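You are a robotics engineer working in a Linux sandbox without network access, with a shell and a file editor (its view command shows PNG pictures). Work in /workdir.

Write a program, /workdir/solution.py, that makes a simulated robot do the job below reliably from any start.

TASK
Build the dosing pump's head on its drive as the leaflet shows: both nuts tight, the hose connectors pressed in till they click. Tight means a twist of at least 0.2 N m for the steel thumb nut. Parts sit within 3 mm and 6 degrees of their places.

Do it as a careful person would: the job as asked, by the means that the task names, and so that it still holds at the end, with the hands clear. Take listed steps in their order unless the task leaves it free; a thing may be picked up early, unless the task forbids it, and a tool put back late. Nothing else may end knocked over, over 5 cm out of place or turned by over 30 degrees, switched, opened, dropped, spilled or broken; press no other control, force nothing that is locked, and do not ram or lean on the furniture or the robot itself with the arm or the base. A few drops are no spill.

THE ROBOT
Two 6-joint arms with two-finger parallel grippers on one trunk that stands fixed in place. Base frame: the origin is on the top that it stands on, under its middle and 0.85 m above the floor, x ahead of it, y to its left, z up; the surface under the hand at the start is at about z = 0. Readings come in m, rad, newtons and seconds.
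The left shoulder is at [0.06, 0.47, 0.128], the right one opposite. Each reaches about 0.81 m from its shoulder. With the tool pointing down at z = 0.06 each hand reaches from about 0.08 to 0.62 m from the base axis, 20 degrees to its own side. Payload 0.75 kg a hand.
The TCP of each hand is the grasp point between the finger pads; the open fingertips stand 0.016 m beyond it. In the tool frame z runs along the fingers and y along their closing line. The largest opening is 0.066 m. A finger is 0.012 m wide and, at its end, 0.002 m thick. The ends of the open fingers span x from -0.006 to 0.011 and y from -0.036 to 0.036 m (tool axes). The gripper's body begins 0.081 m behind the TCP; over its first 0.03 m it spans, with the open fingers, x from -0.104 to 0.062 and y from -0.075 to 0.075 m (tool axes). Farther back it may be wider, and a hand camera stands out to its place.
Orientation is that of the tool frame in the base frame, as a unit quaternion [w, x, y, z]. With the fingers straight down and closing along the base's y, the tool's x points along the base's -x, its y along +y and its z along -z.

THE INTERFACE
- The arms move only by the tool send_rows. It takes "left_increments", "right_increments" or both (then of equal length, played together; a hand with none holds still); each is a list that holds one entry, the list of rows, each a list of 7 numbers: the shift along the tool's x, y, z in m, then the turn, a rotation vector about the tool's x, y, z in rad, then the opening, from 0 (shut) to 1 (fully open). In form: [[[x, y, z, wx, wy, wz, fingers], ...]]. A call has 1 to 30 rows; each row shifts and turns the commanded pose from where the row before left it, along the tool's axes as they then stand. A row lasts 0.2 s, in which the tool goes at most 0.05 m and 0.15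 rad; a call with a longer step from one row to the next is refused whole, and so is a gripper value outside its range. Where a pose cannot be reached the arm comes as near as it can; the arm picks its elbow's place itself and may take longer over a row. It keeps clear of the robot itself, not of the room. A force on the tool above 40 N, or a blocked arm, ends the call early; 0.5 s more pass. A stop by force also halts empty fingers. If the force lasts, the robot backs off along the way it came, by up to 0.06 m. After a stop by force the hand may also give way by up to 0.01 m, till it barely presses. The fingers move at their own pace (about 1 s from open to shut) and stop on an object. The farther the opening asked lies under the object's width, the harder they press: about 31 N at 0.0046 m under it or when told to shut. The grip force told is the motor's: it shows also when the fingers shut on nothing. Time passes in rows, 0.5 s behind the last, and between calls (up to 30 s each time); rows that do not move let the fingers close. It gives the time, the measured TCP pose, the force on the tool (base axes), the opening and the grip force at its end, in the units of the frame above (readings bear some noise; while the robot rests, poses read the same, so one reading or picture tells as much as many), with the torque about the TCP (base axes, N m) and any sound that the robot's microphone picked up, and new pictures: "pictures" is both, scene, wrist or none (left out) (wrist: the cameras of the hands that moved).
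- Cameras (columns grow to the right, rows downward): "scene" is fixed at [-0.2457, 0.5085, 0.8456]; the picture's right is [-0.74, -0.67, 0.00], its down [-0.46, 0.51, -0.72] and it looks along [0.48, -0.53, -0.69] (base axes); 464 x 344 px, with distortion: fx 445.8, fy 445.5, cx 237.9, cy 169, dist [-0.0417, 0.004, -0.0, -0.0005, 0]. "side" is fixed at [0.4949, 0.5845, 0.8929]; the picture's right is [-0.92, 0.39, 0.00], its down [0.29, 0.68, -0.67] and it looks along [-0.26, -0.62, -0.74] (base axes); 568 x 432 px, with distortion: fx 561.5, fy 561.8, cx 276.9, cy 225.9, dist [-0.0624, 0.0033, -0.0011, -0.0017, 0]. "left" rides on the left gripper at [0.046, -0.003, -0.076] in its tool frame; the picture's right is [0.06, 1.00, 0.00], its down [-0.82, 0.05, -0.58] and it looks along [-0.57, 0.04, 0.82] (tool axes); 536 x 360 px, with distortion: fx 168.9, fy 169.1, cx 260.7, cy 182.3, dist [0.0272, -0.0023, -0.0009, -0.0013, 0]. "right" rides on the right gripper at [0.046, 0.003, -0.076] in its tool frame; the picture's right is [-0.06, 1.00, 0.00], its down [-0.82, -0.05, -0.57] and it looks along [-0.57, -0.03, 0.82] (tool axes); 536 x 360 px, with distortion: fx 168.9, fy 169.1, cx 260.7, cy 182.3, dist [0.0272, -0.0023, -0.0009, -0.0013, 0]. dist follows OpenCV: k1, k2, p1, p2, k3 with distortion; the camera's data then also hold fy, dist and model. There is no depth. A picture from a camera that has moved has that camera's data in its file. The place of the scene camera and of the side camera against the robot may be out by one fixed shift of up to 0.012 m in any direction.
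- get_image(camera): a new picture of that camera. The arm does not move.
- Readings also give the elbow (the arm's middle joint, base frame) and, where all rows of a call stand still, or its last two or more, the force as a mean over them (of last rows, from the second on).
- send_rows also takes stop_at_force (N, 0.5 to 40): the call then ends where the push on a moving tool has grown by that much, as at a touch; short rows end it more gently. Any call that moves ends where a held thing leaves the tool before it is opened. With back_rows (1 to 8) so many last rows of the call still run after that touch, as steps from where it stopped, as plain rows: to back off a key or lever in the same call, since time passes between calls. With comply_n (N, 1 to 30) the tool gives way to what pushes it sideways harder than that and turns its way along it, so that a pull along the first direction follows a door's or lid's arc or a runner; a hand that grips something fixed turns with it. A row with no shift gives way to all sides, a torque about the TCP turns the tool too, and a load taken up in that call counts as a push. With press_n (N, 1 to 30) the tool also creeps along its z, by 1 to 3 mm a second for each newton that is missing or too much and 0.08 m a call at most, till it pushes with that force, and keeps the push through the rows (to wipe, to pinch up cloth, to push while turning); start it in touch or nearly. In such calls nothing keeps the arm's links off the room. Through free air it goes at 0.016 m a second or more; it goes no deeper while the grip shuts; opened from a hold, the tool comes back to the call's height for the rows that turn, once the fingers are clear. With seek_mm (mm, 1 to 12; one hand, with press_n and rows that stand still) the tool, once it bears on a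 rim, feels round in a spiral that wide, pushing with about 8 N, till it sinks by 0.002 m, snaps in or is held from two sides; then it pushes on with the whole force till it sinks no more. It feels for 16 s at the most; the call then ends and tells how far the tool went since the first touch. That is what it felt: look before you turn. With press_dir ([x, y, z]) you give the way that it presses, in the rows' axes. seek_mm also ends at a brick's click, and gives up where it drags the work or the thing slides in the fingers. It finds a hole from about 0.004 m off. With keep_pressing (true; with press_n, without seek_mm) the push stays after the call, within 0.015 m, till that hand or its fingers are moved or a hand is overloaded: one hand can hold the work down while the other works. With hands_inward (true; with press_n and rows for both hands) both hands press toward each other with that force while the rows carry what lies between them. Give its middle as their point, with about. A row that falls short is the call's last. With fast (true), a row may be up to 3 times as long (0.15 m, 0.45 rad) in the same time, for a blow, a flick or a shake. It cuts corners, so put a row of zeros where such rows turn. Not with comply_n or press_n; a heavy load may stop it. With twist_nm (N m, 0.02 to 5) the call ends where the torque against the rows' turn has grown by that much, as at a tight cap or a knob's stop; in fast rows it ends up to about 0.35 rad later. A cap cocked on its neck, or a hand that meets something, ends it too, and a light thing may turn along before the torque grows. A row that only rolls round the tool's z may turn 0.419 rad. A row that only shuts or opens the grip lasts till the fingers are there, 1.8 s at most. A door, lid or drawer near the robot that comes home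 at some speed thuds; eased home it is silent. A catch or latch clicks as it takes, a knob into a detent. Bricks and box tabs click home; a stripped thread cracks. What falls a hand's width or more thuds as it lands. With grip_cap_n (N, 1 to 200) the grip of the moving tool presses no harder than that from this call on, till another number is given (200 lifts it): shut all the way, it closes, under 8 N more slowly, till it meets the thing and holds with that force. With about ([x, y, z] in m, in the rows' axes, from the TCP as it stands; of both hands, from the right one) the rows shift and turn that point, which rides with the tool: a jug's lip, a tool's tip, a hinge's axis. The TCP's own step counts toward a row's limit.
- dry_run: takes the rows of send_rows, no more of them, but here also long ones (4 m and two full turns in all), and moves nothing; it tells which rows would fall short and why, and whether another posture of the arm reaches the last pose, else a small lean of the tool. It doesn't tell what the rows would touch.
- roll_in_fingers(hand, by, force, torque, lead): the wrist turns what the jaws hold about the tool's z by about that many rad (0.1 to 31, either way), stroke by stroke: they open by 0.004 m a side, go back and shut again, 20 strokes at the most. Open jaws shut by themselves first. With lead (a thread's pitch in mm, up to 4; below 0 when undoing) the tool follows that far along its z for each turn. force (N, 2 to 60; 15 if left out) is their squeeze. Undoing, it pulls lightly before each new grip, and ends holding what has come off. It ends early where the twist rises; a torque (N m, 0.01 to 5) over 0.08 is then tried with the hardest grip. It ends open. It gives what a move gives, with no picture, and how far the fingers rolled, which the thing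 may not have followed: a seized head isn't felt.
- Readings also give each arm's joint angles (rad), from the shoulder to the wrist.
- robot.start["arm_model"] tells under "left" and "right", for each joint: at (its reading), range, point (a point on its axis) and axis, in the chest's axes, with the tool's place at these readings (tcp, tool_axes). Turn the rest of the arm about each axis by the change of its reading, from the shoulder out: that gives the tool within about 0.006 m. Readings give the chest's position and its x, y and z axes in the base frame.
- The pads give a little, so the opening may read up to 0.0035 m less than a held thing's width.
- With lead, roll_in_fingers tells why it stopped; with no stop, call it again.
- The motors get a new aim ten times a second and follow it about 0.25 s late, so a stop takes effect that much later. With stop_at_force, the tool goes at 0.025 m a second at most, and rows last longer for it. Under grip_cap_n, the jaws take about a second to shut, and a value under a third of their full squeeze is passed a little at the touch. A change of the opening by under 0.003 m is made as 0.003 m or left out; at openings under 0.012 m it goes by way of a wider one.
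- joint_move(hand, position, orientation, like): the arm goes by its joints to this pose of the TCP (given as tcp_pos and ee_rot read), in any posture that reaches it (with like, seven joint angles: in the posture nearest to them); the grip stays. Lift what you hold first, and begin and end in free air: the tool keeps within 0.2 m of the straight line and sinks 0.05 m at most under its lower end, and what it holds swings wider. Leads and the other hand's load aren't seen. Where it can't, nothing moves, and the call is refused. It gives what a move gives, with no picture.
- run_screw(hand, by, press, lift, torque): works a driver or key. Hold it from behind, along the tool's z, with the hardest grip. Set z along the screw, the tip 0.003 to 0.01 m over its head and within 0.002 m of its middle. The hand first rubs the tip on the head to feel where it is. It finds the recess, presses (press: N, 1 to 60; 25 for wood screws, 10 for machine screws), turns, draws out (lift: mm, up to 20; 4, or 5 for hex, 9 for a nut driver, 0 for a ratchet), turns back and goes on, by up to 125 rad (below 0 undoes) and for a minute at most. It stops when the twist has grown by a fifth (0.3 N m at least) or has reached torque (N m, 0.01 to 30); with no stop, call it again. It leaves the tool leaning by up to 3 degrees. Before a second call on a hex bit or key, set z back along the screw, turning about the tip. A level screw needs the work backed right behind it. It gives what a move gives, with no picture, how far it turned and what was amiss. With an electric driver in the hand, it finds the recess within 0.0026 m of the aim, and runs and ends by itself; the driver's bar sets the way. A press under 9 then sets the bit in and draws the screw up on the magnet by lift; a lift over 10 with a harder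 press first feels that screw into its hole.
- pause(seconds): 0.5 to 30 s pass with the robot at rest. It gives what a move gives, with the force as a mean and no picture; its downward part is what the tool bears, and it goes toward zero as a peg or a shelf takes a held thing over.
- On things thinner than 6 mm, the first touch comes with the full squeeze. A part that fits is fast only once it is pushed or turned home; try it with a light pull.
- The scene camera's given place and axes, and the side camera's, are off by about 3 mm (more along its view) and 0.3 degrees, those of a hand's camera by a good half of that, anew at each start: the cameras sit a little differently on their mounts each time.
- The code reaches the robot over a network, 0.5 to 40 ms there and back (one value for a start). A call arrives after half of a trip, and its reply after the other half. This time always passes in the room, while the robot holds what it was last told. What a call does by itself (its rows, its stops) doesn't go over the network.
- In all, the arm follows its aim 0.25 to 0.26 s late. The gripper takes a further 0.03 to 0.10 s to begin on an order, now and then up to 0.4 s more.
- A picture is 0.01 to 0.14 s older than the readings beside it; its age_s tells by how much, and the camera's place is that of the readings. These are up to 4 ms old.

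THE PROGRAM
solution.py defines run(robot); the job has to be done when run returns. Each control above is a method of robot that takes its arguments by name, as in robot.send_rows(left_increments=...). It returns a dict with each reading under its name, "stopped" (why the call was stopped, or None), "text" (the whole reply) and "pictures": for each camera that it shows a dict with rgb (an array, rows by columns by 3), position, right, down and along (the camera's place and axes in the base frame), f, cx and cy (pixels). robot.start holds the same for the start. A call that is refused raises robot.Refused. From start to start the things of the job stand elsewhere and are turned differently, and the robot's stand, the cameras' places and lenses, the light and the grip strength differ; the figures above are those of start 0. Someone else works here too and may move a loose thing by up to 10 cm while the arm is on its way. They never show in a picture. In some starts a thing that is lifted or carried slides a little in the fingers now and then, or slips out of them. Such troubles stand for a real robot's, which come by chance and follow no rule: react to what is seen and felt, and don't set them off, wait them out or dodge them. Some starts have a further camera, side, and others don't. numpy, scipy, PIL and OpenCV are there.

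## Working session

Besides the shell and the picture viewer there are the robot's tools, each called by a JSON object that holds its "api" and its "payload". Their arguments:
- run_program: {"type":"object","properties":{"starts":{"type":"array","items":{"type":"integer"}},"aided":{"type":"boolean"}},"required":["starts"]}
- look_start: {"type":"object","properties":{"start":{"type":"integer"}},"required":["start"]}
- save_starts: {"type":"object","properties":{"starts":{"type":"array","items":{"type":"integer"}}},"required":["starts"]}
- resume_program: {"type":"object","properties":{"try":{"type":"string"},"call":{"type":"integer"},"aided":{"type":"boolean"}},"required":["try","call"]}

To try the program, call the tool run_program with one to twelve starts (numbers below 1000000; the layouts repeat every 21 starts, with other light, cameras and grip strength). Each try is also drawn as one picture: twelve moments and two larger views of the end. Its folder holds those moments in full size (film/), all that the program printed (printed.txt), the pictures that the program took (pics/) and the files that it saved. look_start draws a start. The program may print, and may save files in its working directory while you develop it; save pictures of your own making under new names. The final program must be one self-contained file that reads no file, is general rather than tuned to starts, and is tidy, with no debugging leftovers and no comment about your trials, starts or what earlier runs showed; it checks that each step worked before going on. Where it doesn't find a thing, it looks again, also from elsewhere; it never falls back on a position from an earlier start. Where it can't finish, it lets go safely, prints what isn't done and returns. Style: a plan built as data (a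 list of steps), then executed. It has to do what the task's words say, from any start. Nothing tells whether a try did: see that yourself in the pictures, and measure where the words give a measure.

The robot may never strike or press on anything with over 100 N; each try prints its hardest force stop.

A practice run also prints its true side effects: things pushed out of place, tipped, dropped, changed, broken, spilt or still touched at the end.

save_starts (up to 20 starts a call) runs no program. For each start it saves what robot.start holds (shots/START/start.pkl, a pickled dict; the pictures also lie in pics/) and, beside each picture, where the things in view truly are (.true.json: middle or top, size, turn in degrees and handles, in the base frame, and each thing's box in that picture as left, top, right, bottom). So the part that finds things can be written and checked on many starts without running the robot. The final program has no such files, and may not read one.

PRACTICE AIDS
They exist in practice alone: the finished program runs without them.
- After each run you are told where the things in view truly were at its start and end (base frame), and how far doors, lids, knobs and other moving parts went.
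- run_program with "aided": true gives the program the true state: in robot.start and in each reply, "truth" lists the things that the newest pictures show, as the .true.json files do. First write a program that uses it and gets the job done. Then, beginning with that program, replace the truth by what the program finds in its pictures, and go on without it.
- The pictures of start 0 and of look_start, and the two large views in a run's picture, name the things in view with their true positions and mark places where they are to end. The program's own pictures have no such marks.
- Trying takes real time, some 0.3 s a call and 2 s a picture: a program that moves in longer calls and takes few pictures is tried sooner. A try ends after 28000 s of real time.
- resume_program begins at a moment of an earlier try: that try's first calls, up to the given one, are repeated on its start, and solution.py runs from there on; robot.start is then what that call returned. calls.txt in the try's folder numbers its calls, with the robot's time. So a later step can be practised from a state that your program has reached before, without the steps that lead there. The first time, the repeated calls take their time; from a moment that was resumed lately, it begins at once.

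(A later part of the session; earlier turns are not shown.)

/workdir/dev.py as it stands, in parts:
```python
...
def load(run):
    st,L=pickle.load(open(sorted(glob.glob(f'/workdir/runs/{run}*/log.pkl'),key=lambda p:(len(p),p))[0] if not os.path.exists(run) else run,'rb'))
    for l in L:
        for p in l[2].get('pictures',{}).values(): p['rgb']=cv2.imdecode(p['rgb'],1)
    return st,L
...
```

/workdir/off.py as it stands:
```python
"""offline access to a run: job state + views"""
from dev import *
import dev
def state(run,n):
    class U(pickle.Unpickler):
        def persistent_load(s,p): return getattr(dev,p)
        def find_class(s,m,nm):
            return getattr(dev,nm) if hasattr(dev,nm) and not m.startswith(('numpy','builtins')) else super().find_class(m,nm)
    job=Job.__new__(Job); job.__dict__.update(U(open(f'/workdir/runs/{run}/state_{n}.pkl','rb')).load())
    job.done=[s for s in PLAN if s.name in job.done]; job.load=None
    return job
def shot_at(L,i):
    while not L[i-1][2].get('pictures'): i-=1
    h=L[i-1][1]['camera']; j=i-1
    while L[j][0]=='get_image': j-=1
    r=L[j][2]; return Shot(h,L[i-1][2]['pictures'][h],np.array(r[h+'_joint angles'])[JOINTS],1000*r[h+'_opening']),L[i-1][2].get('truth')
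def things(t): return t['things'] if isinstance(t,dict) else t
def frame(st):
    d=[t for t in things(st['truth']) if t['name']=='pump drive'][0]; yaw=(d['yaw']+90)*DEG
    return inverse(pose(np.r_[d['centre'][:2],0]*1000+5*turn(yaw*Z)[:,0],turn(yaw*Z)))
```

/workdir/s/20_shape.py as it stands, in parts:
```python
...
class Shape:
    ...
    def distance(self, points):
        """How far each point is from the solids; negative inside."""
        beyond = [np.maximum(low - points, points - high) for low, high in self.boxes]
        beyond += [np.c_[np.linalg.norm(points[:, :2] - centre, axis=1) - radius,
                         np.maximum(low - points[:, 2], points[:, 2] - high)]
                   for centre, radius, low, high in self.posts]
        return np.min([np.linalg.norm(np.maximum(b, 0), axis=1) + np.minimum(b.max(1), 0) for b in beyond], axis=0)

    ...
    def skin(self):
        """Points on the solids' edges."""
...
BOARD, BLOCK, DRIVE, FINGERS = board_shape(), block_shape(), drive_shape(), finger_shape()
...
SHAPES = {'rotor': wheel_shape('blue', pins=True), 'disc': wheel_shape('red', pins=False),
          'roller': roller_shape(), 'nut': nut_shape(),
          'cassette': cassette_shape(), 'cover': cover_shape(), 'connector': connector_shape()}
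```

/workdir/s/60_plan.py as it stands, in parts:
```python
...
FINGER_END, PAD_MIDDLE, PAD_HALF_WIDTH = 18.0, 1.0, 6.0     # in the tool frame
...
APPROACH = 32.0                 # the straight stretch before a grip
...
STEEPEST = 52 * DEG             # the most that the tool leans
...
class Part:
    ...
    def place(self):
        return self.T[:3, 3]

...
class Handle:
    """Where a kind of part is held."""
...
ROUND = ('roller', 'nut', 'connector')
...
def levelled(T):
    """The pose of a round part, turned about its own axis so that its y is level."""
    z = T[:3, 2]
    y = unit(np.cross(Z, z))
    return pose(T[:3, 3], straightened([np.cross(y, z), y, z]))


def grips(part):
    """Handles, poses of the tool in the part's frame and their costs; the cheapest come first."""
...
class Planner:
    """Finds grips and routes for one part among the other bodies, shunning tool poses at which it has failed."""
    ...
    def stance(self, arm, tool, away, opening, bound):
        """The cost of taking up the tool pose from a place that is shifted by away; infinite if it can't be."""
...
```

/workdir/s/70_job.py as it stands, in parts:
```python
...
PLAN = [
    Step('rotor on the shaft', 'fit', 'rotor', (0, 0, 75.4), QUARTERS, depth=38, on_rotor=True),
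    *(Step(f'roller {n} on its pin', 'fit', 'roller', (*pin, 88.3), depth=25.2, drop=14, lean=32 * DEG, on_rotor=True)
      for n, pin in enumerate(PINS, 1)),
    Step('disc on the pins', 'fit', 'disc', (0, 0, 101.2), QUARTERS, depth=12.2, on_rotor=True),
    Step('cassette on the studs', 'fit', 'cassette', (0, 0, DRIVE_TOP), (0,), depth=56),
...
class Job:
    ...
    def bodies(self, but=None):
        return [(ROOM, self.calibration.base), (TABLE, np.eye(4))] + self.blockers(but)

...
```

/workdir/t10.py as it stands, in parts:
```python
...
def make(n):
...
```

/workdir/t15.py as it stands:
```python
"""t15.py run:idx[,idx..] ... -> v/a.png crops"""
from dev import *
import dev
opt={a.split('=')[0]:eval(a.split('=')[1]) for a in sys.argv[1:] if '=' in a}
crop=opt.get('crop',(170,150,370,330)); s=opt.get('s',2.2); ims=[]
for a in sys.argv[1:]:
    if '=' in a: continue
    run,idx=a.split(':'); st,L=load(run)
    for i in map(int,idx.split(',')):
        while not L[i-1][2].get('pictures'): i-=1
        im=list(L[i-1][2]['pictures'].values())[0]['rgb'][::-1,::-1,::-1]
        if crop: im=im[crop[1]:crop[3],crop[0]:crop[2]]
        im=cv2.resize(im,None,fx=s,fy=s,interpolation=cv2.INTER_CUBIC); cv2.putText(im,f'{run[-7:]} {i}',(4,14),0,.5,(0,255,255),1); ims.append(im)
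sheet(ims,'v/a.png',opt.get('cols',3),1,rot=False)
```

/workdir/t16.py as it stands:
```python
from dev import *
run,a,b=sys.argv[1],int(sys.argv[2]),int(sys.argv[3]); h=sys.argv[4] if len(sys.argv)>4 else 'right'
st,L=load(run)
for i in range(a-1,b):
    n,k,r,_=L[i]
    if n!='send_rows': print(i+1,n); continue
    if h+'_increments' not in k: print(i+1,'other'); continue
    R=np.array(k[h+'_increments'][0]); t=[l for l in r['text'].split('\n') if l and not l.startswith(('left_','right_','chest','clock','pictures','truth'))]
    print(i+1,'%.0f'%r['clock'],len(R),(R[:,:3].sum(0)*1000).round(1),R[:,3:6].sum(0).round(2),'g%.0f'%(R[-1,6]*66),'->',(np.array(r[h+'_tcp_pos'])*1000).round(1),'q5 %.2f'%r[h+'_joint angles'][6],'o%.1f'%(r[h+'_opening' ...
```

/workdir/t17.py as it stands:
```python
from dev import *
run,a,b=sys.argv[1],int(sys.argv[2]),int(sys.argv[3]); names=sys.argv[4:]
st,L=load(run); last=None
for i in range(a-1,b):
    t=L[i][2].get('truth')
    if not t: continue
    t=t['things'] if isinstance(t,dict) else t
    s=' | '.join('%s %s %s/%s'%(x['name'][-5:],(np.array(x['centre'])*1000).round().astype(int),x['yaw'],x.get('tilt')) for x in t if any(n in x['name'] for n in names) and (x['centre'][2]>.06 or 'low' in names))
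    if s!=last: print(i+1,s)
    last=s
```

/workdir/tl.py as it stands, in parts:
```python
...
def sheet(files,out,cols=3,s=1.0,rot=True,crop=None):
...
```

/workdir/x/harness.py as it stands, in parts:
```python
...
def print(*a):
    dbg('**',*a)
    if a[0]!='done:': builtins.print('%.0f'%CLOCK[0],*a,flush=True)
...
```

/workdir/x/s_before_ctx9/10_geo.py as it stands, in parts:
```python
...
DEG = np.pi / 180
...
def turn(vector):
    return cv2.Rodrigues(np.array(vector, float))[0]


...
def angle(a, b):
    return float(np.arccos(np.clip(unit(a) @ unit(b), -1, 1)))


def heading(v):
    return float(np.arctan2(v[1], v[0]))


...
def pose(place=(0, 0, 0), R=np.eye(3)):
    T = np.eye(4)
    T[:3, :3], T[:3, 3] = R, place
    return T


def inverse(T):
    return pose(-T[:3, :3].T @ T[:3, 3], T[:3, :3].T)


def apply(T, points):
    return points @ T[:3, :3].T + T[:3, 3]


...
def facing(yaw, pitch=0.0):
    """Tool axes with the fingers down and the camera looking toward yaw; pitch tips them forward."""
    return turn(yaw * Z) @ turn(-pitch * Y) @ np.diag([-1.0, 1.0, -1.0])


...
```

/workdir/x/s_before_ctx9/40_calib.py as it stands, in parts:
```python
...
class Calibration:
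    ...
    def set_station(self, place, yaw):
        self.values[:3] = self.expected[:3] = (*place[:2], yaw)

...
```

```bash
cd /workdir; cat s/50_arm.py; cat t10.py
```

```text
# ------------------------------------------------------------------------------------ motion

ROW_SHIFT, ROW_TURN = 45.0, 0.135      # what a row covers at full speed
FRICTION = np.array([3.7, 9.6, 8.0, 3.3, 3.9, 3.7]) * 1e-3      # lag at which a joint begins to turn
WAIST_LIMIT = 1.33                     # turned farther inward, the arm would meet the robot's body
FOLDED = 2.2                           # with the elbow bent farther, the hand may meet the arm's foot
STIFFNESS = np.array([45, 265, 230, 40, 60, 7]) * 1e3           # N mm per rad of lag
DRY = [0]  #D


def top_speed(q):
    """The longest row. As the elbow straightens, the joints' drag reads as an ever greater force on the tool."""
    return ROW_SHIFT * np.clip((q[2] - .4) / .8, .25, 1)


def row(twist, T):
    """The six numbers of a row that moves a tool with the pose T by the twist."""
    return np.r_[twist[:3] @ T[:3, :3] / 1000, twist[3:] @ T[:3, :3]].tolist()


class Arm:
    """One arm. Its joints rest short of their aims by friction and weight: the lag. Each move
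    adds the lag that is to be expected, and corrects that figure by where the joints came to rest."""

    def __init__(self, robot, hand, calibration):
        self.robot, self.hand, self.calibration = robot, hand, calibration
        self.chain = calibration.chains[hand]
        self.handedness = np.sign(self.chain.axes[5] @ self.chain.home[:3, 2])
        self.reply = robot.start
        self.lag = self._play(self.q)[0]
        self.asked_opening = min(self.opening, FULL_OPENING)

    def reading(self, name):
        return self.reply[f'{self.hand}_{name}']

    @property
    def q(self):
        return np.array(self.reading('joint angles'))[JOINTS]

    @property
    def opening(self):
        return 1000 * self.reading('opening')

    @property
    def grip(self):
        """The last number of a row."""
        return float(np.clip(self.asked_opening / FULL_OPENING, 0, 1))

    @property
    def tool(self):
        return self.tool_at(self.q)

    def tool_at(self, q):
        return self.calibration.links(self.hand, q)[0]

    def solve(self, goal, near=None, margin=.1):
        """Joint readings that reach the goal with some margin left in every joint, or None."""
        q = self.calibration.readings(self.hand, goal, near)
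        if q is None or (q < self.chain.limits[:, 0] + margin).any() or (q > self.chain.limits[:, 1] - margin).any():
            return None
        return q if q[0] < WAIST_LIMIT - .4 * margin and q[2] > .28 + margin and q[4] > .1 + margin else None

    def _play(self, q):
        """The middle and the half width of the band in which each joint's lag lies."""
        lever = self.chain.levers(q)
        middle = np.array([0, 1 - 40 * lever[1], -8.3, -100 * lever[3], -90 * lever[4], 0]) * 1e-3
        return middle, FRICTION + np.array([0, .03 * (lever[1] - .35), 0, 0, 0, 0])

    def stays_clear(self, path):
        """Asks the robot whether the arm stays clear of itself along the path, with a little to spare."""
        if max(q[2] for q in path) < FOLDED:
            return True
        postures = [self.q + self.lag] + [q + [0, 0, .03, 0, 0, 0] for q in path[::-int(np.ceil(len(path) / 30))][::-1]]
        poses = [self.chain.forward(q)[0] for q in postures]
        rows = [[*row(twist_to(a, b), a), self.grip] for a, b in zip(poses, poses[1:])]
        DRY[0] += 1  #D
        try:
            return 'fall short' not in self.robot.dry_run(**{self.hand + '_increments': [rows]})['text']
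        except self.robot.Refused:
            return True

    def line(self, goal, speed=ROW_SHIFT, start=None):
        """The joint readings, row by row, of a straight move."""
        q = self.q if start is None else start
        T, path = self.tool_at(q), []
        twist = twist_to(T, goal)
        count = int(np.ceil(max(length(twist[:3]) / min(speed, top_speed(q)), length(twist[3:]) / ROW_TURN, 1)))
        for share in np.arange(1, count + 1) / count:
            q = self.calibration.readings(self.hand, nudged(T, share * twist), q)
            if q is None:
                raise Failed('a pose is out of reach')
            path.append(q)
        return path

    def sweep(self, goal, start):
        """The joint readings, row by row, of a move on which the joints turn together."""
        postures = np.linspace(start, goal, 9)
        poses = [self.chain.forward(q)[0] for q in postures]
        twists = [twist_to(a, b) for a, b in zip(poses, poses[1:])]
        rows = np.cumsum([0] + [max(length(twist[:3]) / top_speed((a + b) / 2), length(twist[3:]) / ROW_TURN, 1e-6)
                                for twist, a, b in zip(twists, postures, postures[1:])])
        marks = np.linspace(0, rows[-1], int(np.ceil(rows[-1])) + 1)[1:]
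        return [start + share * (goal - start) for share in np.interp(marks, rows, np.linspace(0, 1, 9))]

    def follow(self, path, opening=None, touching=False):
        """Runs along the path and comes gently to rest; touching says that something may hold it up."""
        if opening is not None:
            self.asked_opening = opening
        last = path[-1] - ([self.q] + path)[-2]
        if abs(last).max() > .02:
            path = path[:-1] + [path[-1] - .4 * last, path[-1] - .1 * last, path[-1]]
        else:
            path = path + path[-1:]
        start = q = self.q
        middle, band = self._play(q)
        side = np.clip((self.lag - middle) / band, -1, 1)
        aims = [q + self.lag]
        for goal in path:
            side = np.clip(side + (goal - q) / 5e-4, -1, 1)
            middle, band = self._play(goal)
            aims.append(goal + middle + side * band)
            q = goal
        rows = self._rows([self.chain.forward(aim)[0] for aim in aims])
        for first in range(0, len(rows), 30):
            self.send(rows[first:first + 30])
        self.lag = aims[-1] - self.q
        if not touching:
            if self.reading('force')[2] > 22:
                raise Failed(f'the {self.hand} hand has come down on something')
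            slid = (abs(self.q - start) > 4e-3) & (abs(side) == 1)
            usual = np.where(slid, middle + side * band, np.clip(self.lag, middle - band, middle + band))
            self.lag += .7 * (usual - self.lag)

    def _rows(self, aims):
        rows = []
        for a, b in zip(aims, aims[1:]):
            twist = twist_to(a, b)
            count = int(np.ceil(max(length(twist[:3]) / 49.5, length(twist[3:]) / .149, 1)))
            rows += [row(twist / count, nudged(a, share * twist)) for share in np.arange(count) / count]
        return rows

    def send(self, rows, **options):
        rows = [[*map(float, move), self.grip] for move in rows]
        try:
            self.reply = self.robot.send_rows(**{self.hand + '_increments': [rows]}, pictures='none', **options)
        except self.robot.Refused as refusal:
            raise Failed(f'a move of the {self.hand} arm was refused ({refusal})') from refusal
        if self.reply['stopped'] or 'out of reach' in self.reply['text']:
            self.lag = np.zeros(6)
            if not (options and 'torque' in str(self.reply['stopped'])):
                raise Failed(f'the {self.hand} arm was stopped ({self.reply["stopped"] or "out of reach"})')

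    def go(self, goal, speed=ROW_SHIFT, **options):
        self.follow(self.line(goal, speed), **options)

    def press(self, goal, force):
        """Aims the joints so that the fingertips, if they are held up at the goal, push straight down."""
        q = self.line(goal)[-1]
        T, axes, points = self.chain.forward(q)
        torques = -force * joint_twists(axes, points, T[:3, 3] + 15 * T[:3, 2])[2]
        aims = np.linspace(self.q + self.lag, q + self._play(q)[0] + torques / STIFFNESS, 4 if force > 3 else 2)
        self.send(self._rows([self.chain.forward(aim)[0] for aim in aims]) + [[0] * 6] * 2 * (force > 3))
        self.lag = aims[-1] - self.q

    @property
    def spin(self):
        """How far the wrist is rolled about the tool's z."""
        return self.handedness * self.q[5]

    def rolled(self, goal, spin):
        """The goal pose, turned about the tool's z until the wrist has this spin."""
        q = self.calibration.readings(self.hand, goal)
        if q is None:
            raise Failed('a pose is out of reach')
        return self.tool_at(np.r_[q[:5], self.handedness * spin])

    def roll(self, by, step, **options):
        """Rolls the wrist alone about the tool's z, in 28 rows at most, and tells how far it went."""
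        start = self.q
        amount = by + np.sign(by) * FRICTION[5] - self.handedness * self.lag[5]
        count = max(int(np.ceil(abs(amount) / step)), 1)
        self.send([[0, 0, 0, 0, 0, amount / count]] * min(count, 28) + [[0] * 6] * 2, **options)
        if not self.reply['stopped']:
            self.lag += start - self.q
            self.lag[5] += self.handedness * amount * min(28 / count, 1)
        return self.handedness * (self.q[5] - start[5])

    def set_fingers(self, opening):
        self.asked_opening = opening
        self.send([[0] * 6])

    def shoot(self):
        return Shot(self.hand, self.robot.get_image(camera=self.hand)['pictures'][self.hand], self.q, self.opening)
"""offline planner check on the true layouts"""
from dev import *
KIND={'pump rotor': 'rotor', 'rotor disc': 'disc', 'pump roller': 'roller', 'steel thumb nut': 'nut', 'tube cassette': 'cassette', 'pump cover': 'cover', 'hose connector': 'connector'}
def fake_clear(arm,path):
    if max(q[2] for q in path)<FOLDED: return True
    DRY[0]+=1
    for q in path[-3:]:
        T=arm.chain.forward(q+[0,0,.03,0,0,0])[0]; X=apply(T,np.array([(0,0,z) for z in np.linspace(-24,-91,8)]))-np.r_[arm.chain.points[0][:2],0]
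        if (np.hypot(np.hypot(X[:,0],X[:,1]),np.maximum(X[:,2]-18,0))-np.linspace(170,197,8)).min()<0: return False
    return True
Arm.stays_clear=fake_clear
def layout(n):
    T={}
    for f in glob.glob(f'shots/{n}/pics/*.true.json'):
        d=json.load(open(f))
        for t in (d['things'] if isinstance(d,dict) else d): T[t['name'],tuple(t['centre'])]=t
    return list(T.values())
def make(n):
    class R: start=pickle.load(open(f'shots/{n}/start.pkl','rb'))
    job=Job(R); L=layout(n); d=[t for t in L if t['name']=='pump drive'][0]; yaw=(d['yaw']+90)*DEG
    job.calibration.set_station(np.array(d['centre'])*1000+5*turn(yaw*Z)[:,0],yaw); B=job.calibration.base
    job.leaflet=pose((165 if n else 135,50,0),LEANING_BACK)
    for t in L:
        kind=KIND.get(t['name'])
        if not kind: continue
        c=np.array(t['centre'])*1000; foot=t['foot_top_z'][0]*1000; yaw=t['yaw']*DEG; R_=turn(yaw*Z)
        if kind in('rotor','disc'): c[2]=foot+4.4
        if kind in('cassette','cover'): c[2]=foot; R_=turn((yaw+np.pi/2)*Z)
        if kind=='cassette': c+=8*R_[:,0]
        if kind in('nut','roller','connector') and t['tilt']>10: R_=R_@turn(t['tilt']*DEG*X)
        T=B@pose(c,R_)
        if kind in('rotor','disc','cover') and t['tilt']>3: T=resting_poses(SHAPES[kind],pose((*T[:2,3],RESTS[kind][0].height),T[:3,:3]))[-1]
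        job.loose.append(Part(kind,T))
    return job
if __name__=='__main__':
  for n in map(int,sys.argv[1:]):
    job=make(n); s='%d:'%n
    for step in PLAN:
        if step.action!='tighten':
            t=time.process_time()
            try:
                part,route=job.choose(step.kind,job.seat(step)); job.loose.remove(part)
                s+=' %s[%s]'%(step.kind[:3],','.join('%s%.0f/%d'%(t.arm.hand[0],t.cost,round(angle((t.goal@t.grip)[:3,2],-Z)/DEG)) for t in route))
            except Failed as e: s+=' %s:FAIL%s'%(step.kind[:3],[(p.place.round().tolist(),round(p.tilt/DEG)) for p in job.loose if p.kind==step.kind])
            t=time.process_time()-t
            if t>4: s+='(%.0fs)'%t
        job.done.append(step)
    print(s,'dry',DRY[0],flush=True); DRY[0]=0
```

```bash
cd /workdir; python3 t17.py 029_start50 1 1272 connector low | cut -c1-160 | awk 'NR<3 || /^(9[0-9][0-9]|1[0-9][0-9][0-9]) /' | head -40; python3 t16.py 029_start50 1200 1210 right
```

```text
1 ector [ 182 -184   15] -172.0/91 | ector [ 188 -115   15] 130.0/91
399 ector [ 182 -184   15] -172.0/91 | ector [ 188 -116   15] 130.0/91
936 ector [ 181 -185   15] -174.0/91 | ector [ 187 -116   15] 130.0/91
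937 ector [ 182 -184   45] -174.0/91 | ector [ 187 -116   15] 130.0/91
941 ector [ 234 -325   51] 42.0/1 | ector [ 187 -116   15] 130.0/91
943 ector [ 231 -323   43] 42.0/2 | ector [ 187 -116   15] 130.0/91
945 ector [ 232 -324   43] 42.0/2 | ector [ 187 -116   15] 130.0/91
947 ector [ 232 -323   32] 42.0/2 | ector [ 187 -116   15] 130.0/91
949 ector [ 232 -323   30] 42.0/2 | ector [ 187 -116   15] 130.0/91
951 ector [ 232 -323   28] 42.0/0 | ector [ 187 -116   15] 130.0/91
1022 ector [ 231 -323   28] 43.0/2 | ector [ 187 -116   15] 130.0/91
1023 ector [ 231 -322   58] 44.0/2 | ector [ 187 -116   15] 130.0/91
1027 ector [ 266 -134  138] 43.0/2 | ector [ 187 -116   15] 130.0/91
1029 ector [ 269 -136  130] 42.0/2 | ector [ 187 -116   15] 130.0/91
1031 ector [ 268 -135  132] 42.0/2 | ector [ 187 -116   15] 130.0/91
1033 ector [ 269 -135  127] 42.0/2 | ector [ 187 -116   15] 130.0/91
1035 ector [ 270 -135  137] 42.0/2 | ector [ 187 -116   15] 130.0/91
1037 ector [ 269 -136  131] 42.0/2 | ector [ 187 -116   15] 130.0/91
1039 ector [ 267 -135  131] 42.0/2 | ector [ 187 -116   15] 130.0/91
1041 ector [ 267 -135  124] 42.0/2 | ector [ 187 -116   15] 130.0/91
1043 ector [ 267 -135  123] 42.0/2 | ector [ 187 -116   15] 130.0/91
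1045 ector [ 267 -136  122] 42.0/2 | ector [ 187 -116   15] 130.0/91
1047 ector [ 267 -136  121] 42.0/2 | ector [ 187 -116   15] 130.0/91
1049 ector [ 267 -136  117] 41.0/2 | ector [ 187 -116   15] 130.0/91
1051 ector [ 267 -135  117] 41.0/1 | ector [ 187 -116   15] 130.0/91
1204 ector [ 267 -135  117] 41.0/1 | ector [ 210 -134   15] -141.0/91
1200 dry_run
1201 dry_run
1202 dry_run
1203 dry_run
1204 766 9 [ 66.8  64.8 115.8] [ 0.01  0.04 -0.1 ] g23 -> [ 189.  -108.    60.2] q5 0.62 o22.3 F [-0.1, -0.5, 2.9] T [-0.28, 0.09, -0.09] right joints allow a turn about the tool's z of: [2.443, -3.
1205 get_image
1206 769 1 [-2.4  0.5 -6. ] [-0.01 -0.01  0.  ] g23 -> [ 189.7 -108.6   59.9] q5 0.61 o22.3 F [-1.0, -3.9, -2.9] T [0.23, -0.14, 0.06] right joints allow a turn about the tool's z of: [2.443, -3.
1207 770 5 [ -5.1  -2.6 -45.9] [-0.   -0.01  0.01] g23 -> [ 191.1 -108.1   99.4] q5 0.61 o22.3 F [-0.6, 0.0, -5.5] T [0.26, -0.1, 0.02] right joints allow a turn about the tool's z of: [2.443, -3.
1208 772 5 [ -2.7  -2.3 -40. ] [ 0.   -0.    0.01] g23 -> [ 191.6 -108.7  140. ] q5 0.61 o22.3 F [-0.3, 0.0, -4.4] T [0.21, -0.09, 0.03] right joints allow a turn about the tool's z of: [2.443, -3.
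1209 775 12 [  -9.  -397.6 -104.1] [0.1  0.07 0.63] g23 -> [ 336.6 -447.8  270.9] q5 0.10 o22.3 F [1.4, -0.6, -3.0] T [0.03, -0.27, 0.0] right joints allow a turn about the tool's z of: [2.967, -3.
1210 other
```

```bash
cd /workdir; cat > t25.py <<'E'
from off import *
run=sys.argv[1]; st,L=load(run)
ims=[]
for i in map(int,sys.argv[2:]):
    s,t=shot_at(L,i); im=s.picture['rgb'][::-1,::-1,::-1]; im=cv2.resize(im,None,fx=1.3,fy=1.3); cv2.putText(im,f'{run[-7:]} {i}',(4,14),0,.5,(0,255,255),1); ims.append(im)
sheet(ims,'v/a.png',2,1,rot=False)
E
python3 - <<'E'
import sys; sys.path.insert(0,'/workdir')
import os; os.chdir('/workdir')
from off import *
for run,a,b in (('029_start50',1200,1241),('029_start72',1090,1125)):
    st,L=load(run); print([i+1 for i in range(a,b) if L[i][0]=='get_image'])
E
python3 t15.py 029_start50:1205,1220 029_start72:1102,1104 crop=None s=1.3 cols=2
```

```text
[1205, 1211, 1213, 1215, 1217, 1219, 1222, 1224, 1226, 1228, 1230, 1232, 1234, 1236, 1238, 1240]
[1095, 1097, 1099, 1101, 1103, 1106, 1108, 1110, 1112, 1114, 1116, 1118, 1120, 1122, 1124]
```

View /workdir/v/a.png

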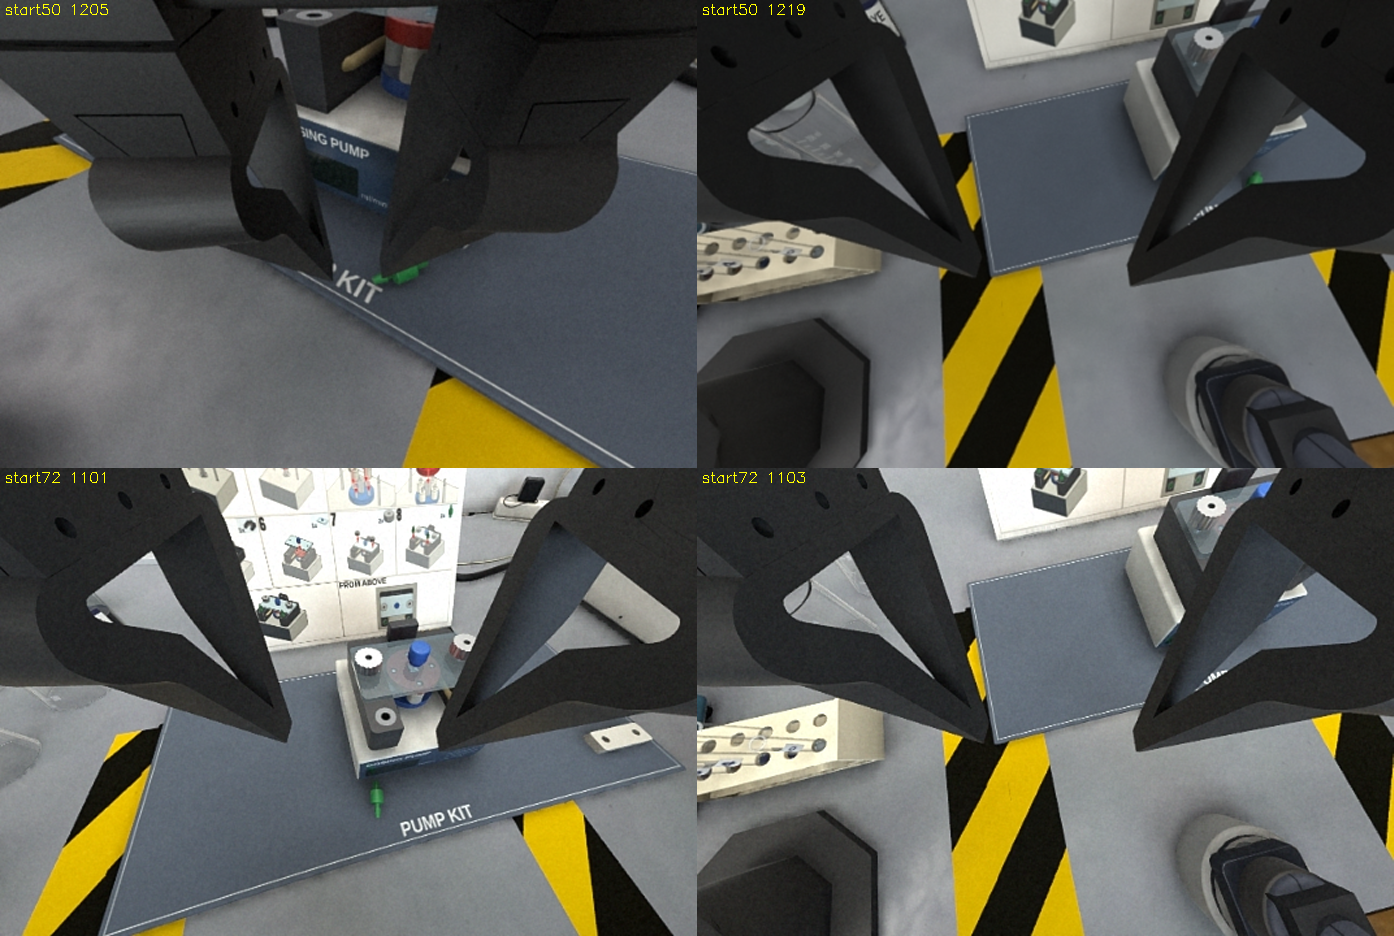

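```bash
cd /workdir; cat s/10_geo.py | sed -n 1,97p; cat s/65_find.py
```

```text
"""Builds the dosing pump's head on its drive, as the leaflet shows.

Lengths are in mm and angles in rad. Places are given in the station frame: its origin lies on the
table under the drive's shaft, x points away from the robot, y to the left and z up.
"""
from contextlib import suppress
from dataclasses import dataclass, replace
from functools import cache, cached_property
from itertools import islice, product

import cv2
import numpy as np
from scipy.ndimage import gaussian_filter1d, maximum_filter

X, Y, Z = np.eye(3)
DEG = np.pi / 180
HANDS = ('right', 'left')


class Failed(Exception):
    """A step did not work out."""


# ---------------------------------------------------------------------------------- geometry

def turn(vector):
    return cv2.Rodrigues(np.array(vector, float))[0]


def turn_vector(R):
    return cv2.Rodrigues(np.ascontiguousarray(R))[0].ravel()


def unit(v):
    return v / np.maximum(np.linalg.norm(v, axis=-1, keepdims=True), 1e-12)


def length(v):
    return float(np.linalg.norm(v))


def angle(a, b):
    return float(np.arccos(np.clip(unit(a) @ unit(b), -1, 1)))


def heading(v):
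    return float(np.arctan2(v[1], v[0]))


def wrap(a, period=2 * np.pi):
    return (a + period / 2) % period - period / 2


def swing(a, b):
    """The shortest turn that takes direction a to direction b."""
    axis = np.cross(a, b)
    return turn(unit(axis if length(axis) > 1e-9 else np.cross(a, [.3, .5, .8])) * angle(a, b))


def pose(place=(0, 0, 0), R=np.eye(3)):
    T = np.eye(4)
    T[:3, :3], T[:3, 3] = R, place
    return T


def inverse(T):
    return pose(-T[:3, :3].T @ T[:3, 3], T[:3, :3].T)


def apply(T, points):
    return points @ T[:3, :3].T + T[:3, 3]


def shifted(T, shift):
    return pose(T[:3, 3] + shift, T[:3, :3])


def nudged(T, twist):
    """T shifted by twist[:3] and turned about its own origin by twist[3:]."""
    return pose(T[:3, 3] + twist[:3], turn(twist[3:]) @ T[:3, :3])


def twist_to(A, B):
    return np.r_[B[:3, 3] - A[:3, 3], turn_vector(B[:3, :3] @ A[:3, :3].T)]


def facing(yaw, pitch=0.0):
    """Tool axes with the fingers down and the camera looking toward yaw; pitch tips them forward."""
    return turn(yaw * Z) @ turn(-pitch * Y) @ np.diag([-1.0, 1.0, -1.0])


def spread(*deviations):
    return np.diag(np.square(np.concatenate([np.atleast_1d(d) for d in deviations]), dtype=float))


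def rectangle(half_x, half_y, x=0.0, y=0.0):
    return [(x + i * half_x, y + j * half_y) for i, j in ((-1, -1), (1, -1), (1, 1), (-1, 1))]


# ------------------------------------------------------------------------------------ search

def peaks(score, size, count):
    """Rows and columns of the highest local maxima."""
    rows, columns = np.nonzero((score == maximum_filter(score, size)) & (score > 0))
    order = np.argsort(-score[rows, columns])[:count]
    return rows[order], columns[order]


def find_station(picture):
    """The station's pose in the base frame, from a fixed camera: its drive is a bright square on a dark board."""
    view = View(picture, stated_pose(picture))
    grid = np.stack(np.meshgrid(np.arange(0, 700, 5.), np.arange(-500, 500, 5.), [DRIVE_TOP]), -1)[:, :, 0]
    light = view.colours(view.project(grid))[..., :3].mean(2)
    rows, columns = peaks(cv2.blur(light, (27, 27)) - cv2.blur(light, (55, 55)), 15, 6)
    fits = [fit_shape(STATION, pose((x + 5, y, 0), turn(yaw * Z)), [view], spread([20, 20, 4], [.004, .004, .1]),
                      (12, 8, 5, 3, 2))
            for x, y, _ in grid[rows, columns] for yaw in (0, -.12, .12)]
    return max(fits, key=lambda fit: fit.score * min(fit.count, 120))


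def find_drive(views):
    """The pose of the drive, wherever it has been pushed to on the board."""
    def merit(fit):
        return fit.score ** 2 * fit.count

    def fitted(starts, play, reaches):
        return [fit_shape(DRIVE, T, views, spread([play, play, .3], [.002, .002, .01 * play]), reaches) for T in starts]

    starts = product(range(-100, 101, 25), range(-100, 101, 25), range(-45, 46, 15))
    fits = fitted((pose((x, y, 0), turn(yaw * DEG * Z)) for x, y, yaw in starts), 15, (13, 6))
    return max(fitted((fit.T for fit in sorted(fits, key=merit)[-10:]), 10, (9, 6, 4, 2)), key=merit)


def find_leaflet(views):
    """The pose of the leaflet, which leans back behind the board."""
    fits = [fit_shape(LEAFLET, pose((x, y, 0), LEANING_BACK), views, spread([20, 20, 2], [.01, .03, .04]), (12, 8, 5, 3))
            for x, y in product(range(115, 240, 30), range(-40, 160, 40))]
    return max(fits, key=lambda fit: fit.score ** 2 * fit.count)


@dataclass(frozen=True)
class Rest:
    """A way in which a kind of part can lie."""
    tilt: float         # of its axis, in degrees
    height: float       # of its origin over what it lies on
    yaws: range         # that look different, in degrees

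    def axes(self, yaw):
        return turn(yaw * DEG * Z) @ turn(self.tilt * DEG * Y)


RESTS = {'cassette': [Rest(0, 0, range(0, 360, 5))],
         'cover': [Rest(0, 0, range(0, 180, 6))],
         'rotor': [Rest(0, 4.4, range(0, 90, 15))],
         'disc': [Rest(0, 4.4, range(0, 90, 15))],
         'connector': [Rest(90, 6.8, range(0, 360, 15))],
         'roller': [Rest(0, 8.5, range(1)), Rest(90, 8, range(0, 180, 20))],
         'nut': [Rest(0, 8, range(1)), Rest(180, 8, range(1)), Rest(90, 12.6, range(0, 360, 20)),
                 Rest(37, 10.5, range(0, 360, 30))]}
LEVELS = {'cassette': 42, 'cover': 11, 'rotor': 11, 'disc': 11, 'connector': 11, 'roller': 16, 'nut': 16}
# Turns of a part after which it looks much the same from afar.
LOOKALIKES = {'nut': [OTHER_END, shifted(OTHER_END, 4 * Z)], 'connector': [shifted(OTHER_END, -4 * Z)],
              **dict.fromkeys(('rotor', 'disc'), [pose(R=turn(yaw * DEG * Z)) for yaw in (-22, 22, 45)])}
WORK_AREA = (-330, -460), (220, 420)
SURE = .66      # a fit with this score is no chance likeness


def ground(place):
    """The height of the board or the table there."""
    return BOARD_TOP * ((place[:2] > BOARD_LOW).all() and (place[:2] < BOARD_HIGH).all())


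class EdgeMap:
    """The edges on one level as seen from above, each spot taken from the view that is nearest to it."""
    STEP = 1.5

    def __init__(self, views, z, area, blockers):
        xs, ys = (np.arange(a, b, self.STEP) for a, b in zip(*area))
        self.grid = np.stack(np.meshgrid(xs, ys, [z]), -1)[:, :, 0]
        self.slope, self.answers = np.zeros((2, len(ys), len(xs), 4), np.float32), {}
        nearest, coarse = np.full((len(ys), len(xs)), 450.0), self.grid[1::3, 1::3]
        for view in views:
            shown = view.shows(coarse.reshape(-1, 3), blockers).reshape(coarse.shape[:2])
            shown = cv2.resize(shown.astype(np.uint8), (len(xs), len(ys)), interpolation=cv2.INTER_NEAREST) > 0
            distance = np.linalg.norm(self.grid - view.eye, axis=2)
            better = shown & (distance < nearest)
            image = cv2.GaussianBlur(view.colours(view.project(self.grid)), (0, 0), .6)
            self.slope[:, better] = np.array(np.gradient(image, axis=(1, 0)))[:, better]
            nearest[better] = distance[better]

    def answer(self, cue, direction):
        """How well each spot fits an edge with this cue whose outer side lies that way (in 16ths of a turn)."""
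        if (cue, direction) not in self.answers:
            c, s = np.cos(direction * np.pi / 8), np.sin(direction * np.pi / 8)
            fall, stray = -c * self.slope[0] - s * self.slope[1], s * self.slope[0] - c * self.slope[1]
            if cue == CUE['any']:
                fall, stray = (np.sqrt((slope[..., :3] ** 2).mean(2)) for slope in (fall, stray))
            else:
                fall, stray = fall @ CUE_WEIGHTS[cue], abs(stray @ CUE_WEIGHTS[cue])
            strength = np.clip((fall - 1.2 * stray - 1) / 4, 0, 1).astype(np.float32)
            self.answers[cue, direction] = np.pad(cv2.dilate(strength, np.ones((2, 2))), 70)
        return self.answers[cue, direction]

    def outlines(self, kind, count):
        """The poses at which the part's outline fits best, with heights that count from what it lies on."""
        shape, (rows, columns), found = SHAPES[kind], self.grid.shape[:2], []
        for rest in RESTS[kind]:
            scores = np.zeros((len(rest.yaws), rows, columns), np.float32)
            for score, yaw in zip(scores, rest.yaws):
                R = rest.axes(yaw)
                eye = (55 + shape.bounds[1][2]) * R[2]
                points, _, out, cues = shape.contour(eye)
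                shown = ~shape.hides(points, eye, -.6)
                for point, way, cue in zip(points[shown] @ R.T, out[shown] @ R.T, cues[shown]):
                    i, j = 70 + np.round(point[:2] / self.STEP).astype(int)
                    score += self.answer(cue, round(heading(way) * 8 / np.pi) % 16)[j:j + rows, i:i + columns]
            for row, column in zip(*peaks(cv2.GaussianBlur(scores.max(0), (0, 0), .8), 11, count)):
                R = rest.axes(rest.yaws[scores[:, row, column].argmax()])
                found.append(pose((*self.grid[row, column, :2], rest.height), R))
        return found

    def blobs(self, count):
        """Places where edges crowd together, as on a small part whose outline is faint."""
        busy = cv2.GaussianBlur(np.clip(np.sqrt((self.slope[..., :3] ** 2).mean((0, 3))) - 1, 0, 3), (0, 0), 6)
        (xx, xy), (_, yy) = (np.gradient(slope, axis=(1, 0)) for slope in np.gradient(busy, axis=(1, 0)))
        return self.grid[peaks(-xx - yy - np.hypot(xx - yy, 2 * xy), 15, count)]


def resting_poses(shape, T):
    """How a part can lie that would have the pose T on the bare table: level, or leaning on the board's edge."""
    grounds = {ground(T[:3, 3] + shift) for shift in (4 * X, -4 * X, 4 * Y, -4 * Y)}
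    points, poses = apply(T, shape.skin), [shifted(T, z * Z) for z in sorted(grounds)]
    if any(ground(point) == BOARD_TOP for point in points):
        for out, edge in ((X, BOARD_HIGH[0]), (Y, BOARD_HIGH[1]), (-X, BOARD_LOW[0]), (-Y, BOARD_LOW[1])):
            hinge = edge * abs(out) + BOARD_TOP * Z
            overhang = ((points - hinge) @ out).max()
            if overhang > 16 and (T[:3, 3] - hinge) @ out > -8:
                tip = turn(np.arcsin(BOARD_TOP / overhang) * np.cross(Z, out))
                tipped = pose(hinge, tip) @ shifted(T, BOARD_TOP * Z - hinge)
                poses.append(pose((*T[:2, 3], tipped[2, 3]), tipped[:3, :3]))
    return poses


def fit_resting(kind, T, views, blockers):
    """Fits a part that lies near T to the nearest views that show it."""
    shape = SHAPES[kind]
    views = sorted(views, key=lambda view: length(view.eye - T[:3, 3]))
    views = list(islice((view for view in views if view.shows(apply(T, shape.skin) + 3 * Z, blockers).mean() > .6), 3))
    leaning = .02 < angle(T[:3, 2], Z) % (np.pi / 2) < np.pi / 2 - .02
    prior = spread([4, 4, 1.5 if leaning else .6], [.06 if leaning else .015] * 2, .15)
    distance = min([length(view.eye - T[:3, 3]) for view in views], default=1)
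    return fit_shape(shape, T, views, prior, [r for r in (9, 6) if r * distance < 1200] + [4, 3, 2, 1.5], blockers)


def find_parts(views, wanted, area, fixed, refuted, floor=0.0):
    """The likeliest loose parts of the wanted kinds, on the table and the board or else on a higher floor.

    Fixed bodies may hide them; at refuted parts nothing was to be had.
    """
    def merit(fit):
        doubts = sum(part.kind == kind and length(part.place - fit.T[:3, 3]) < 15 for part in refuted)
        return fit.score * min(fit.count / 80, 1) ** .3 * (fit.count > 15) - .15 * doubts

    def best_apart(fits):
        taken = []
        for fit in sorted(fits, key=merit, reverse=True):
            others = blockers + [(SHAPES[kind], other.T) for other in taken]
            core = apply(fit.T, np.array([HANDLES[kind].centre], float))
            if merit(fit) > .4 and all(shape.distance(apply(inverse(T), core)) > 2 for shape, T in others):
                taken.append(fit)
        return taken[:count]

    def fitted(starts):
        return [fit_resting(kind, T, views, blockers) for T in starts]

    parts = []
    for kind in [kind for kind in RESTS if kind in wanted]:
        count, blockers = wanted.count(kind), fixed + [part.body for part in parts]
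        edges = EdgeMap(views, LEVELS[kind] + (floor or BOARD_TOP / 2), area, blockers)
        fits = best_apart(fitted(start for T in edges.outlines(kind, 4 + 2 * count)
                                 for start in ([shifted(T, floor * Z)] if floor else resting_poses(SHAPES[kind], T))))
        sure = [fit.T[:3, 3] for fit in fits if merit(fit) > SURE + .06]
        if kind in ROUND and len(sure) < count:
            spots = [spot for spot in edges.blobs(5 if floor else 12 + count)
                     if all(length((spot - place)[:2]) > 20 for place in sure)]
            fits = best_apart(fits + fitted(pose((*spot[:2], (floor or ground(spot)) + rest.height), rest.axes(yaw))
                                            for spot in spots for rest in RESTS[kind] for yaw in rest.yaws[::2]))
        fits = best_apart(fits + fitted(fit.T @ other for fit in fits for other in LOOKALIKES.get(kind, ())))
        parts += [Part(kind, fit.T, merit(fit)) for fit in fits]
        dbg('found', floor, kind, *[f'{merit(f):.2f}@{f.T[:3, 3].round().astype(int).tolist()}/{angle(f.T[:3, 2], Z) / DEG:.0f}' for f in fits])  #D
    return parts
```

```bash
cd /workdir; cp -r s x/s_before_ctx10; cat > t26.py <<'E'
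"""coverage of grips round the drive"""
from t10 import *
def loose(part,skews,rolls,tilts):
    found=[]
    for skew,roll,tilt,yaw in product(skews,rolls,tilts,(0,180)):
        s=abs(skew)*DEG; width=min(13.6/max(np.cos(s),.01)+12*np.tan(min(s,1.5)),36)
        h=Handle((0,0,-2 if skew<80 else 0),width,5,4,(),())
        axis=heading(part.T[:3,2])
        R=facing(axis+(yaw+skew)*DEG,tilt*DEG)@turn(roll*DEG*X)
        lean=angle(R[:,2],-Z)
        if lean>STEEPEST: continue
        beyond=(6.-PAD_HALF_WIDTH*abs(R[2,0])-(h.opening/2+3)*abs(R[2,1]))/np.cos(lean)
        beyond=min(beyond,5)
        if beyond<0.5: continue
        T=pose(apply(part.T,np.array(h.centre,float))-R@[PAD_MIDDLE,0,FINGER_END-beyond],R)
        found.append((h,inverse(part.T)@T,abs(skew)/20+abs(roll)/8+abs(tilt)/15))
    return sorted(found,key=lambda g:g[2])
def feasible(job,part,G):
    P=Planner(job.arms.values(),job.bodies(part),[])
    for h,g,c in G:
        pick=part.T@g
        for arm in job.arms.values():
            if P.stance(arm,pick,-APPROACH*pick[:3,2],h.opening,np.inf)<np.inf: return True
    return False
job=make(9); job.loose=[]; job.done=PLAN[:-1]
base=eval(sys.argv[1]); job.calibration.set_station(np.array(base,float),0)
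T_=(0,8,-8,15,-15,25,-25,35,-35)
sets={'old':lambda p:grips(p),'skew':lambda p:loose(p,(20,-20,40,-40,60,-60),(0,),T_),'roll':lambda p:loose(p,(0,90),(10,-10,18,-18),T_),
 'both':lambda p:loose(p,(20,-20,40,-40,60,-60),(10,-10),T_)}
for face,out,alongs in (('front',-X,(-70,-35,0,35,70,100)),('left',Y,(-50,0,50)),('right',-Y,(-50,0,50)),('back',X,(-50,0,50))):
  for gap in (4,12,25):
    row=''
    for a in alongs:
        for yaw in range(0,180,30):
            R=turn(yaw*DEG*Z)@turn(np.pi/2*Y); ext=(SHAPES['connector'].skin@R.T@-out).max()
            edge=74.5 if face!='back' else 64
            p=Part('connector',levelled(pose(out*(edge+gap+ext)+a*abs(np.cross(Z,out))+14.8*Z,R))); job.loose=[p]
            row+=next((k[0] if k!='old' else '.' for k,f in sets.items() if feasible(job,p,f(p))),'X')
        row+=' '
    print(base,face,gap,row,flush=True)
E
(timeout 560 python3 t26.py "(332,-90)" > /tmp/c1.txt &  timeout 560 python3 t26.py "(315,-60)" > /tmp/c2.txt; wait); cat /tmp/c1.txt /tmp/c2.txt
```

```text
(332, -90) front 4 ...... .Xs.XX .XsXXX .XsXXX ...sss ...... 
(332, -90) front 12 ..s... .ssXss .ssXss .ssXsX ...s.. ...... 
(332, -90) front 25 ...... ...s.s ....s. ..s.s. s..... ...... 
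(332, -90) left 4 .s...s .s...s .s.... 
(332, -90) left 12 .....s .s...s .s.... 
(332, -90) left 25 ...... ...... ...... 
(332, -90) right 4 .s...s .s...s .....s 
(332, -90) right 12 ...... .s...s ...... 
(332, -90) right 25 ...... ...... ...... 
(332, -90) back 4 .ss.s. .XX.s. .XXXX. 
(332, -90) back 12 .s..s. .ss.s. .ssXss 
(332, -90) back 25 .s.... ...... ss.sr. 
(315, -60) front 4 ...s.. .XXXXX .XXXXX XXXXXX X..ssX ...... 
(315, -60) front 12 s..ss. .sXXXX .ssXXX XXXXXX XbrsbX ...... 
(315, -60) front 25 ...... s..XXX .ss.ss .XXXXX sss.s. ...... 
(315, -60) left 4 .s...s .s...s .s.... 
(315, -60) left 12 .....s .s...s ...... 
(315, -60) left 25 ...... ...... ...... 
(315, -60) right 4 .s...s .s...s .....s 
(315, -60) right 12 .s.... .s...s ...... 
(315, -60) right 25 ...... ...... ...... 
(315, -60) back 4 .ss.s. .XX.X. XXXXXX 
(315, -60) back 12 .s..s. .XX.s. XXXXXX 
(315, -60) back 25 ...... ...... ss.rrr 
```

```bash
cd /workdir; cat > t27.py <<'E'
from t10 import *
rows=[]
for n in range(21):
    job=make(n); o=inverse(job.calibration.base)[:2,3]
    s='%2d drive %s'%(n,o.round())
    for p in job.loose:
        d=DRIVE.distance(p.place[None])[0]
        if d<62 and p.kind in ROUND+('rotor','disc'): s+=' | %s d%.0f %s'%(p.kind[:4],d,p.place[:2].round())
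    print(s)
E
python3 t27.py
```

```text
 0 drive [328. -87.] | roll d42 [-27. 116.] | roll d29 [ 57. 103.] | nut d59 [-129.   98.] | conn d37 [ -54. -111.]
 1 drive [315. -68.] | roto d46 [  67. -121.]
 2 drive [330. -90.] | roll d40 [104. -73.] | roll d61 [125. -36.] | nut d30 [ -61. -104.] | conn d36 [-110.  -75.]
 3 drive [330. -90.] | roto d48 [112. -81.] | roll d27 [ 35. 101.] | roll d41 [ -13. -115.] | conn d33 [-61. 107.]
 4 drive [330. -90.] | roto d55 [  78. -128.] | roll d35 [ -10. -109.]
 5 drive [316. -76.] | roll d29 [93. 69.] | roll d39 [103. -77.]
 6 drive [330. -90.] | roll d28 [92. 71.] | conn d38 [-112.  -72.]
 7 drive [330. -90.] | roll d31 [ 29. 105.] | nut d58 [-118. -112.] | conn d54 [-128.   22.]
 8 drive [319. -85.] | roll d23 [ 87. -19.] | nut d46 [-121.   71.] | conn d57 [-132.  -26.]
 9 drive [330. -90.] | roll d32 [  57. -106.] | conn d22 [-96.  58.] | nut d32 [-107.   12.]
10 drive [330. -90.] | roll d43 [ -14. -117.]
11 drive [322. -78.] | roll d41 [ 93. 103.] | roll d34 [  47. -108.]
12 drive [315. -58.]
13 drive [330. -90.] | roll d35 [ 99. -54.]
14 drive [336. -87.] | roll d33 [ 52. 107.] | roll d31 [95. 70.]
15 drive [330. -90.] | roll d61 [125.  14.]
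16 drive [336. -85.] | roll d29 [ -25. -103.] | roll d36 [100.  15.]
17 drive [320. -76.] | roll d62 [ -16. -136.] | roll d36 [  55. -110.] | conn d31 [-105.  -78.]
18 drive [330. -90.] | roll d25 [ 89. -40.] | nut d30 [-105.  -35.]
19 drive [319. -94.] | roll d58 [ -12. -132.] | conn d60 [-134.  -60.]
20 drive [330. -90.] | roll d51 [ -23. -125.] | conn d58 [-133.   31.]
```

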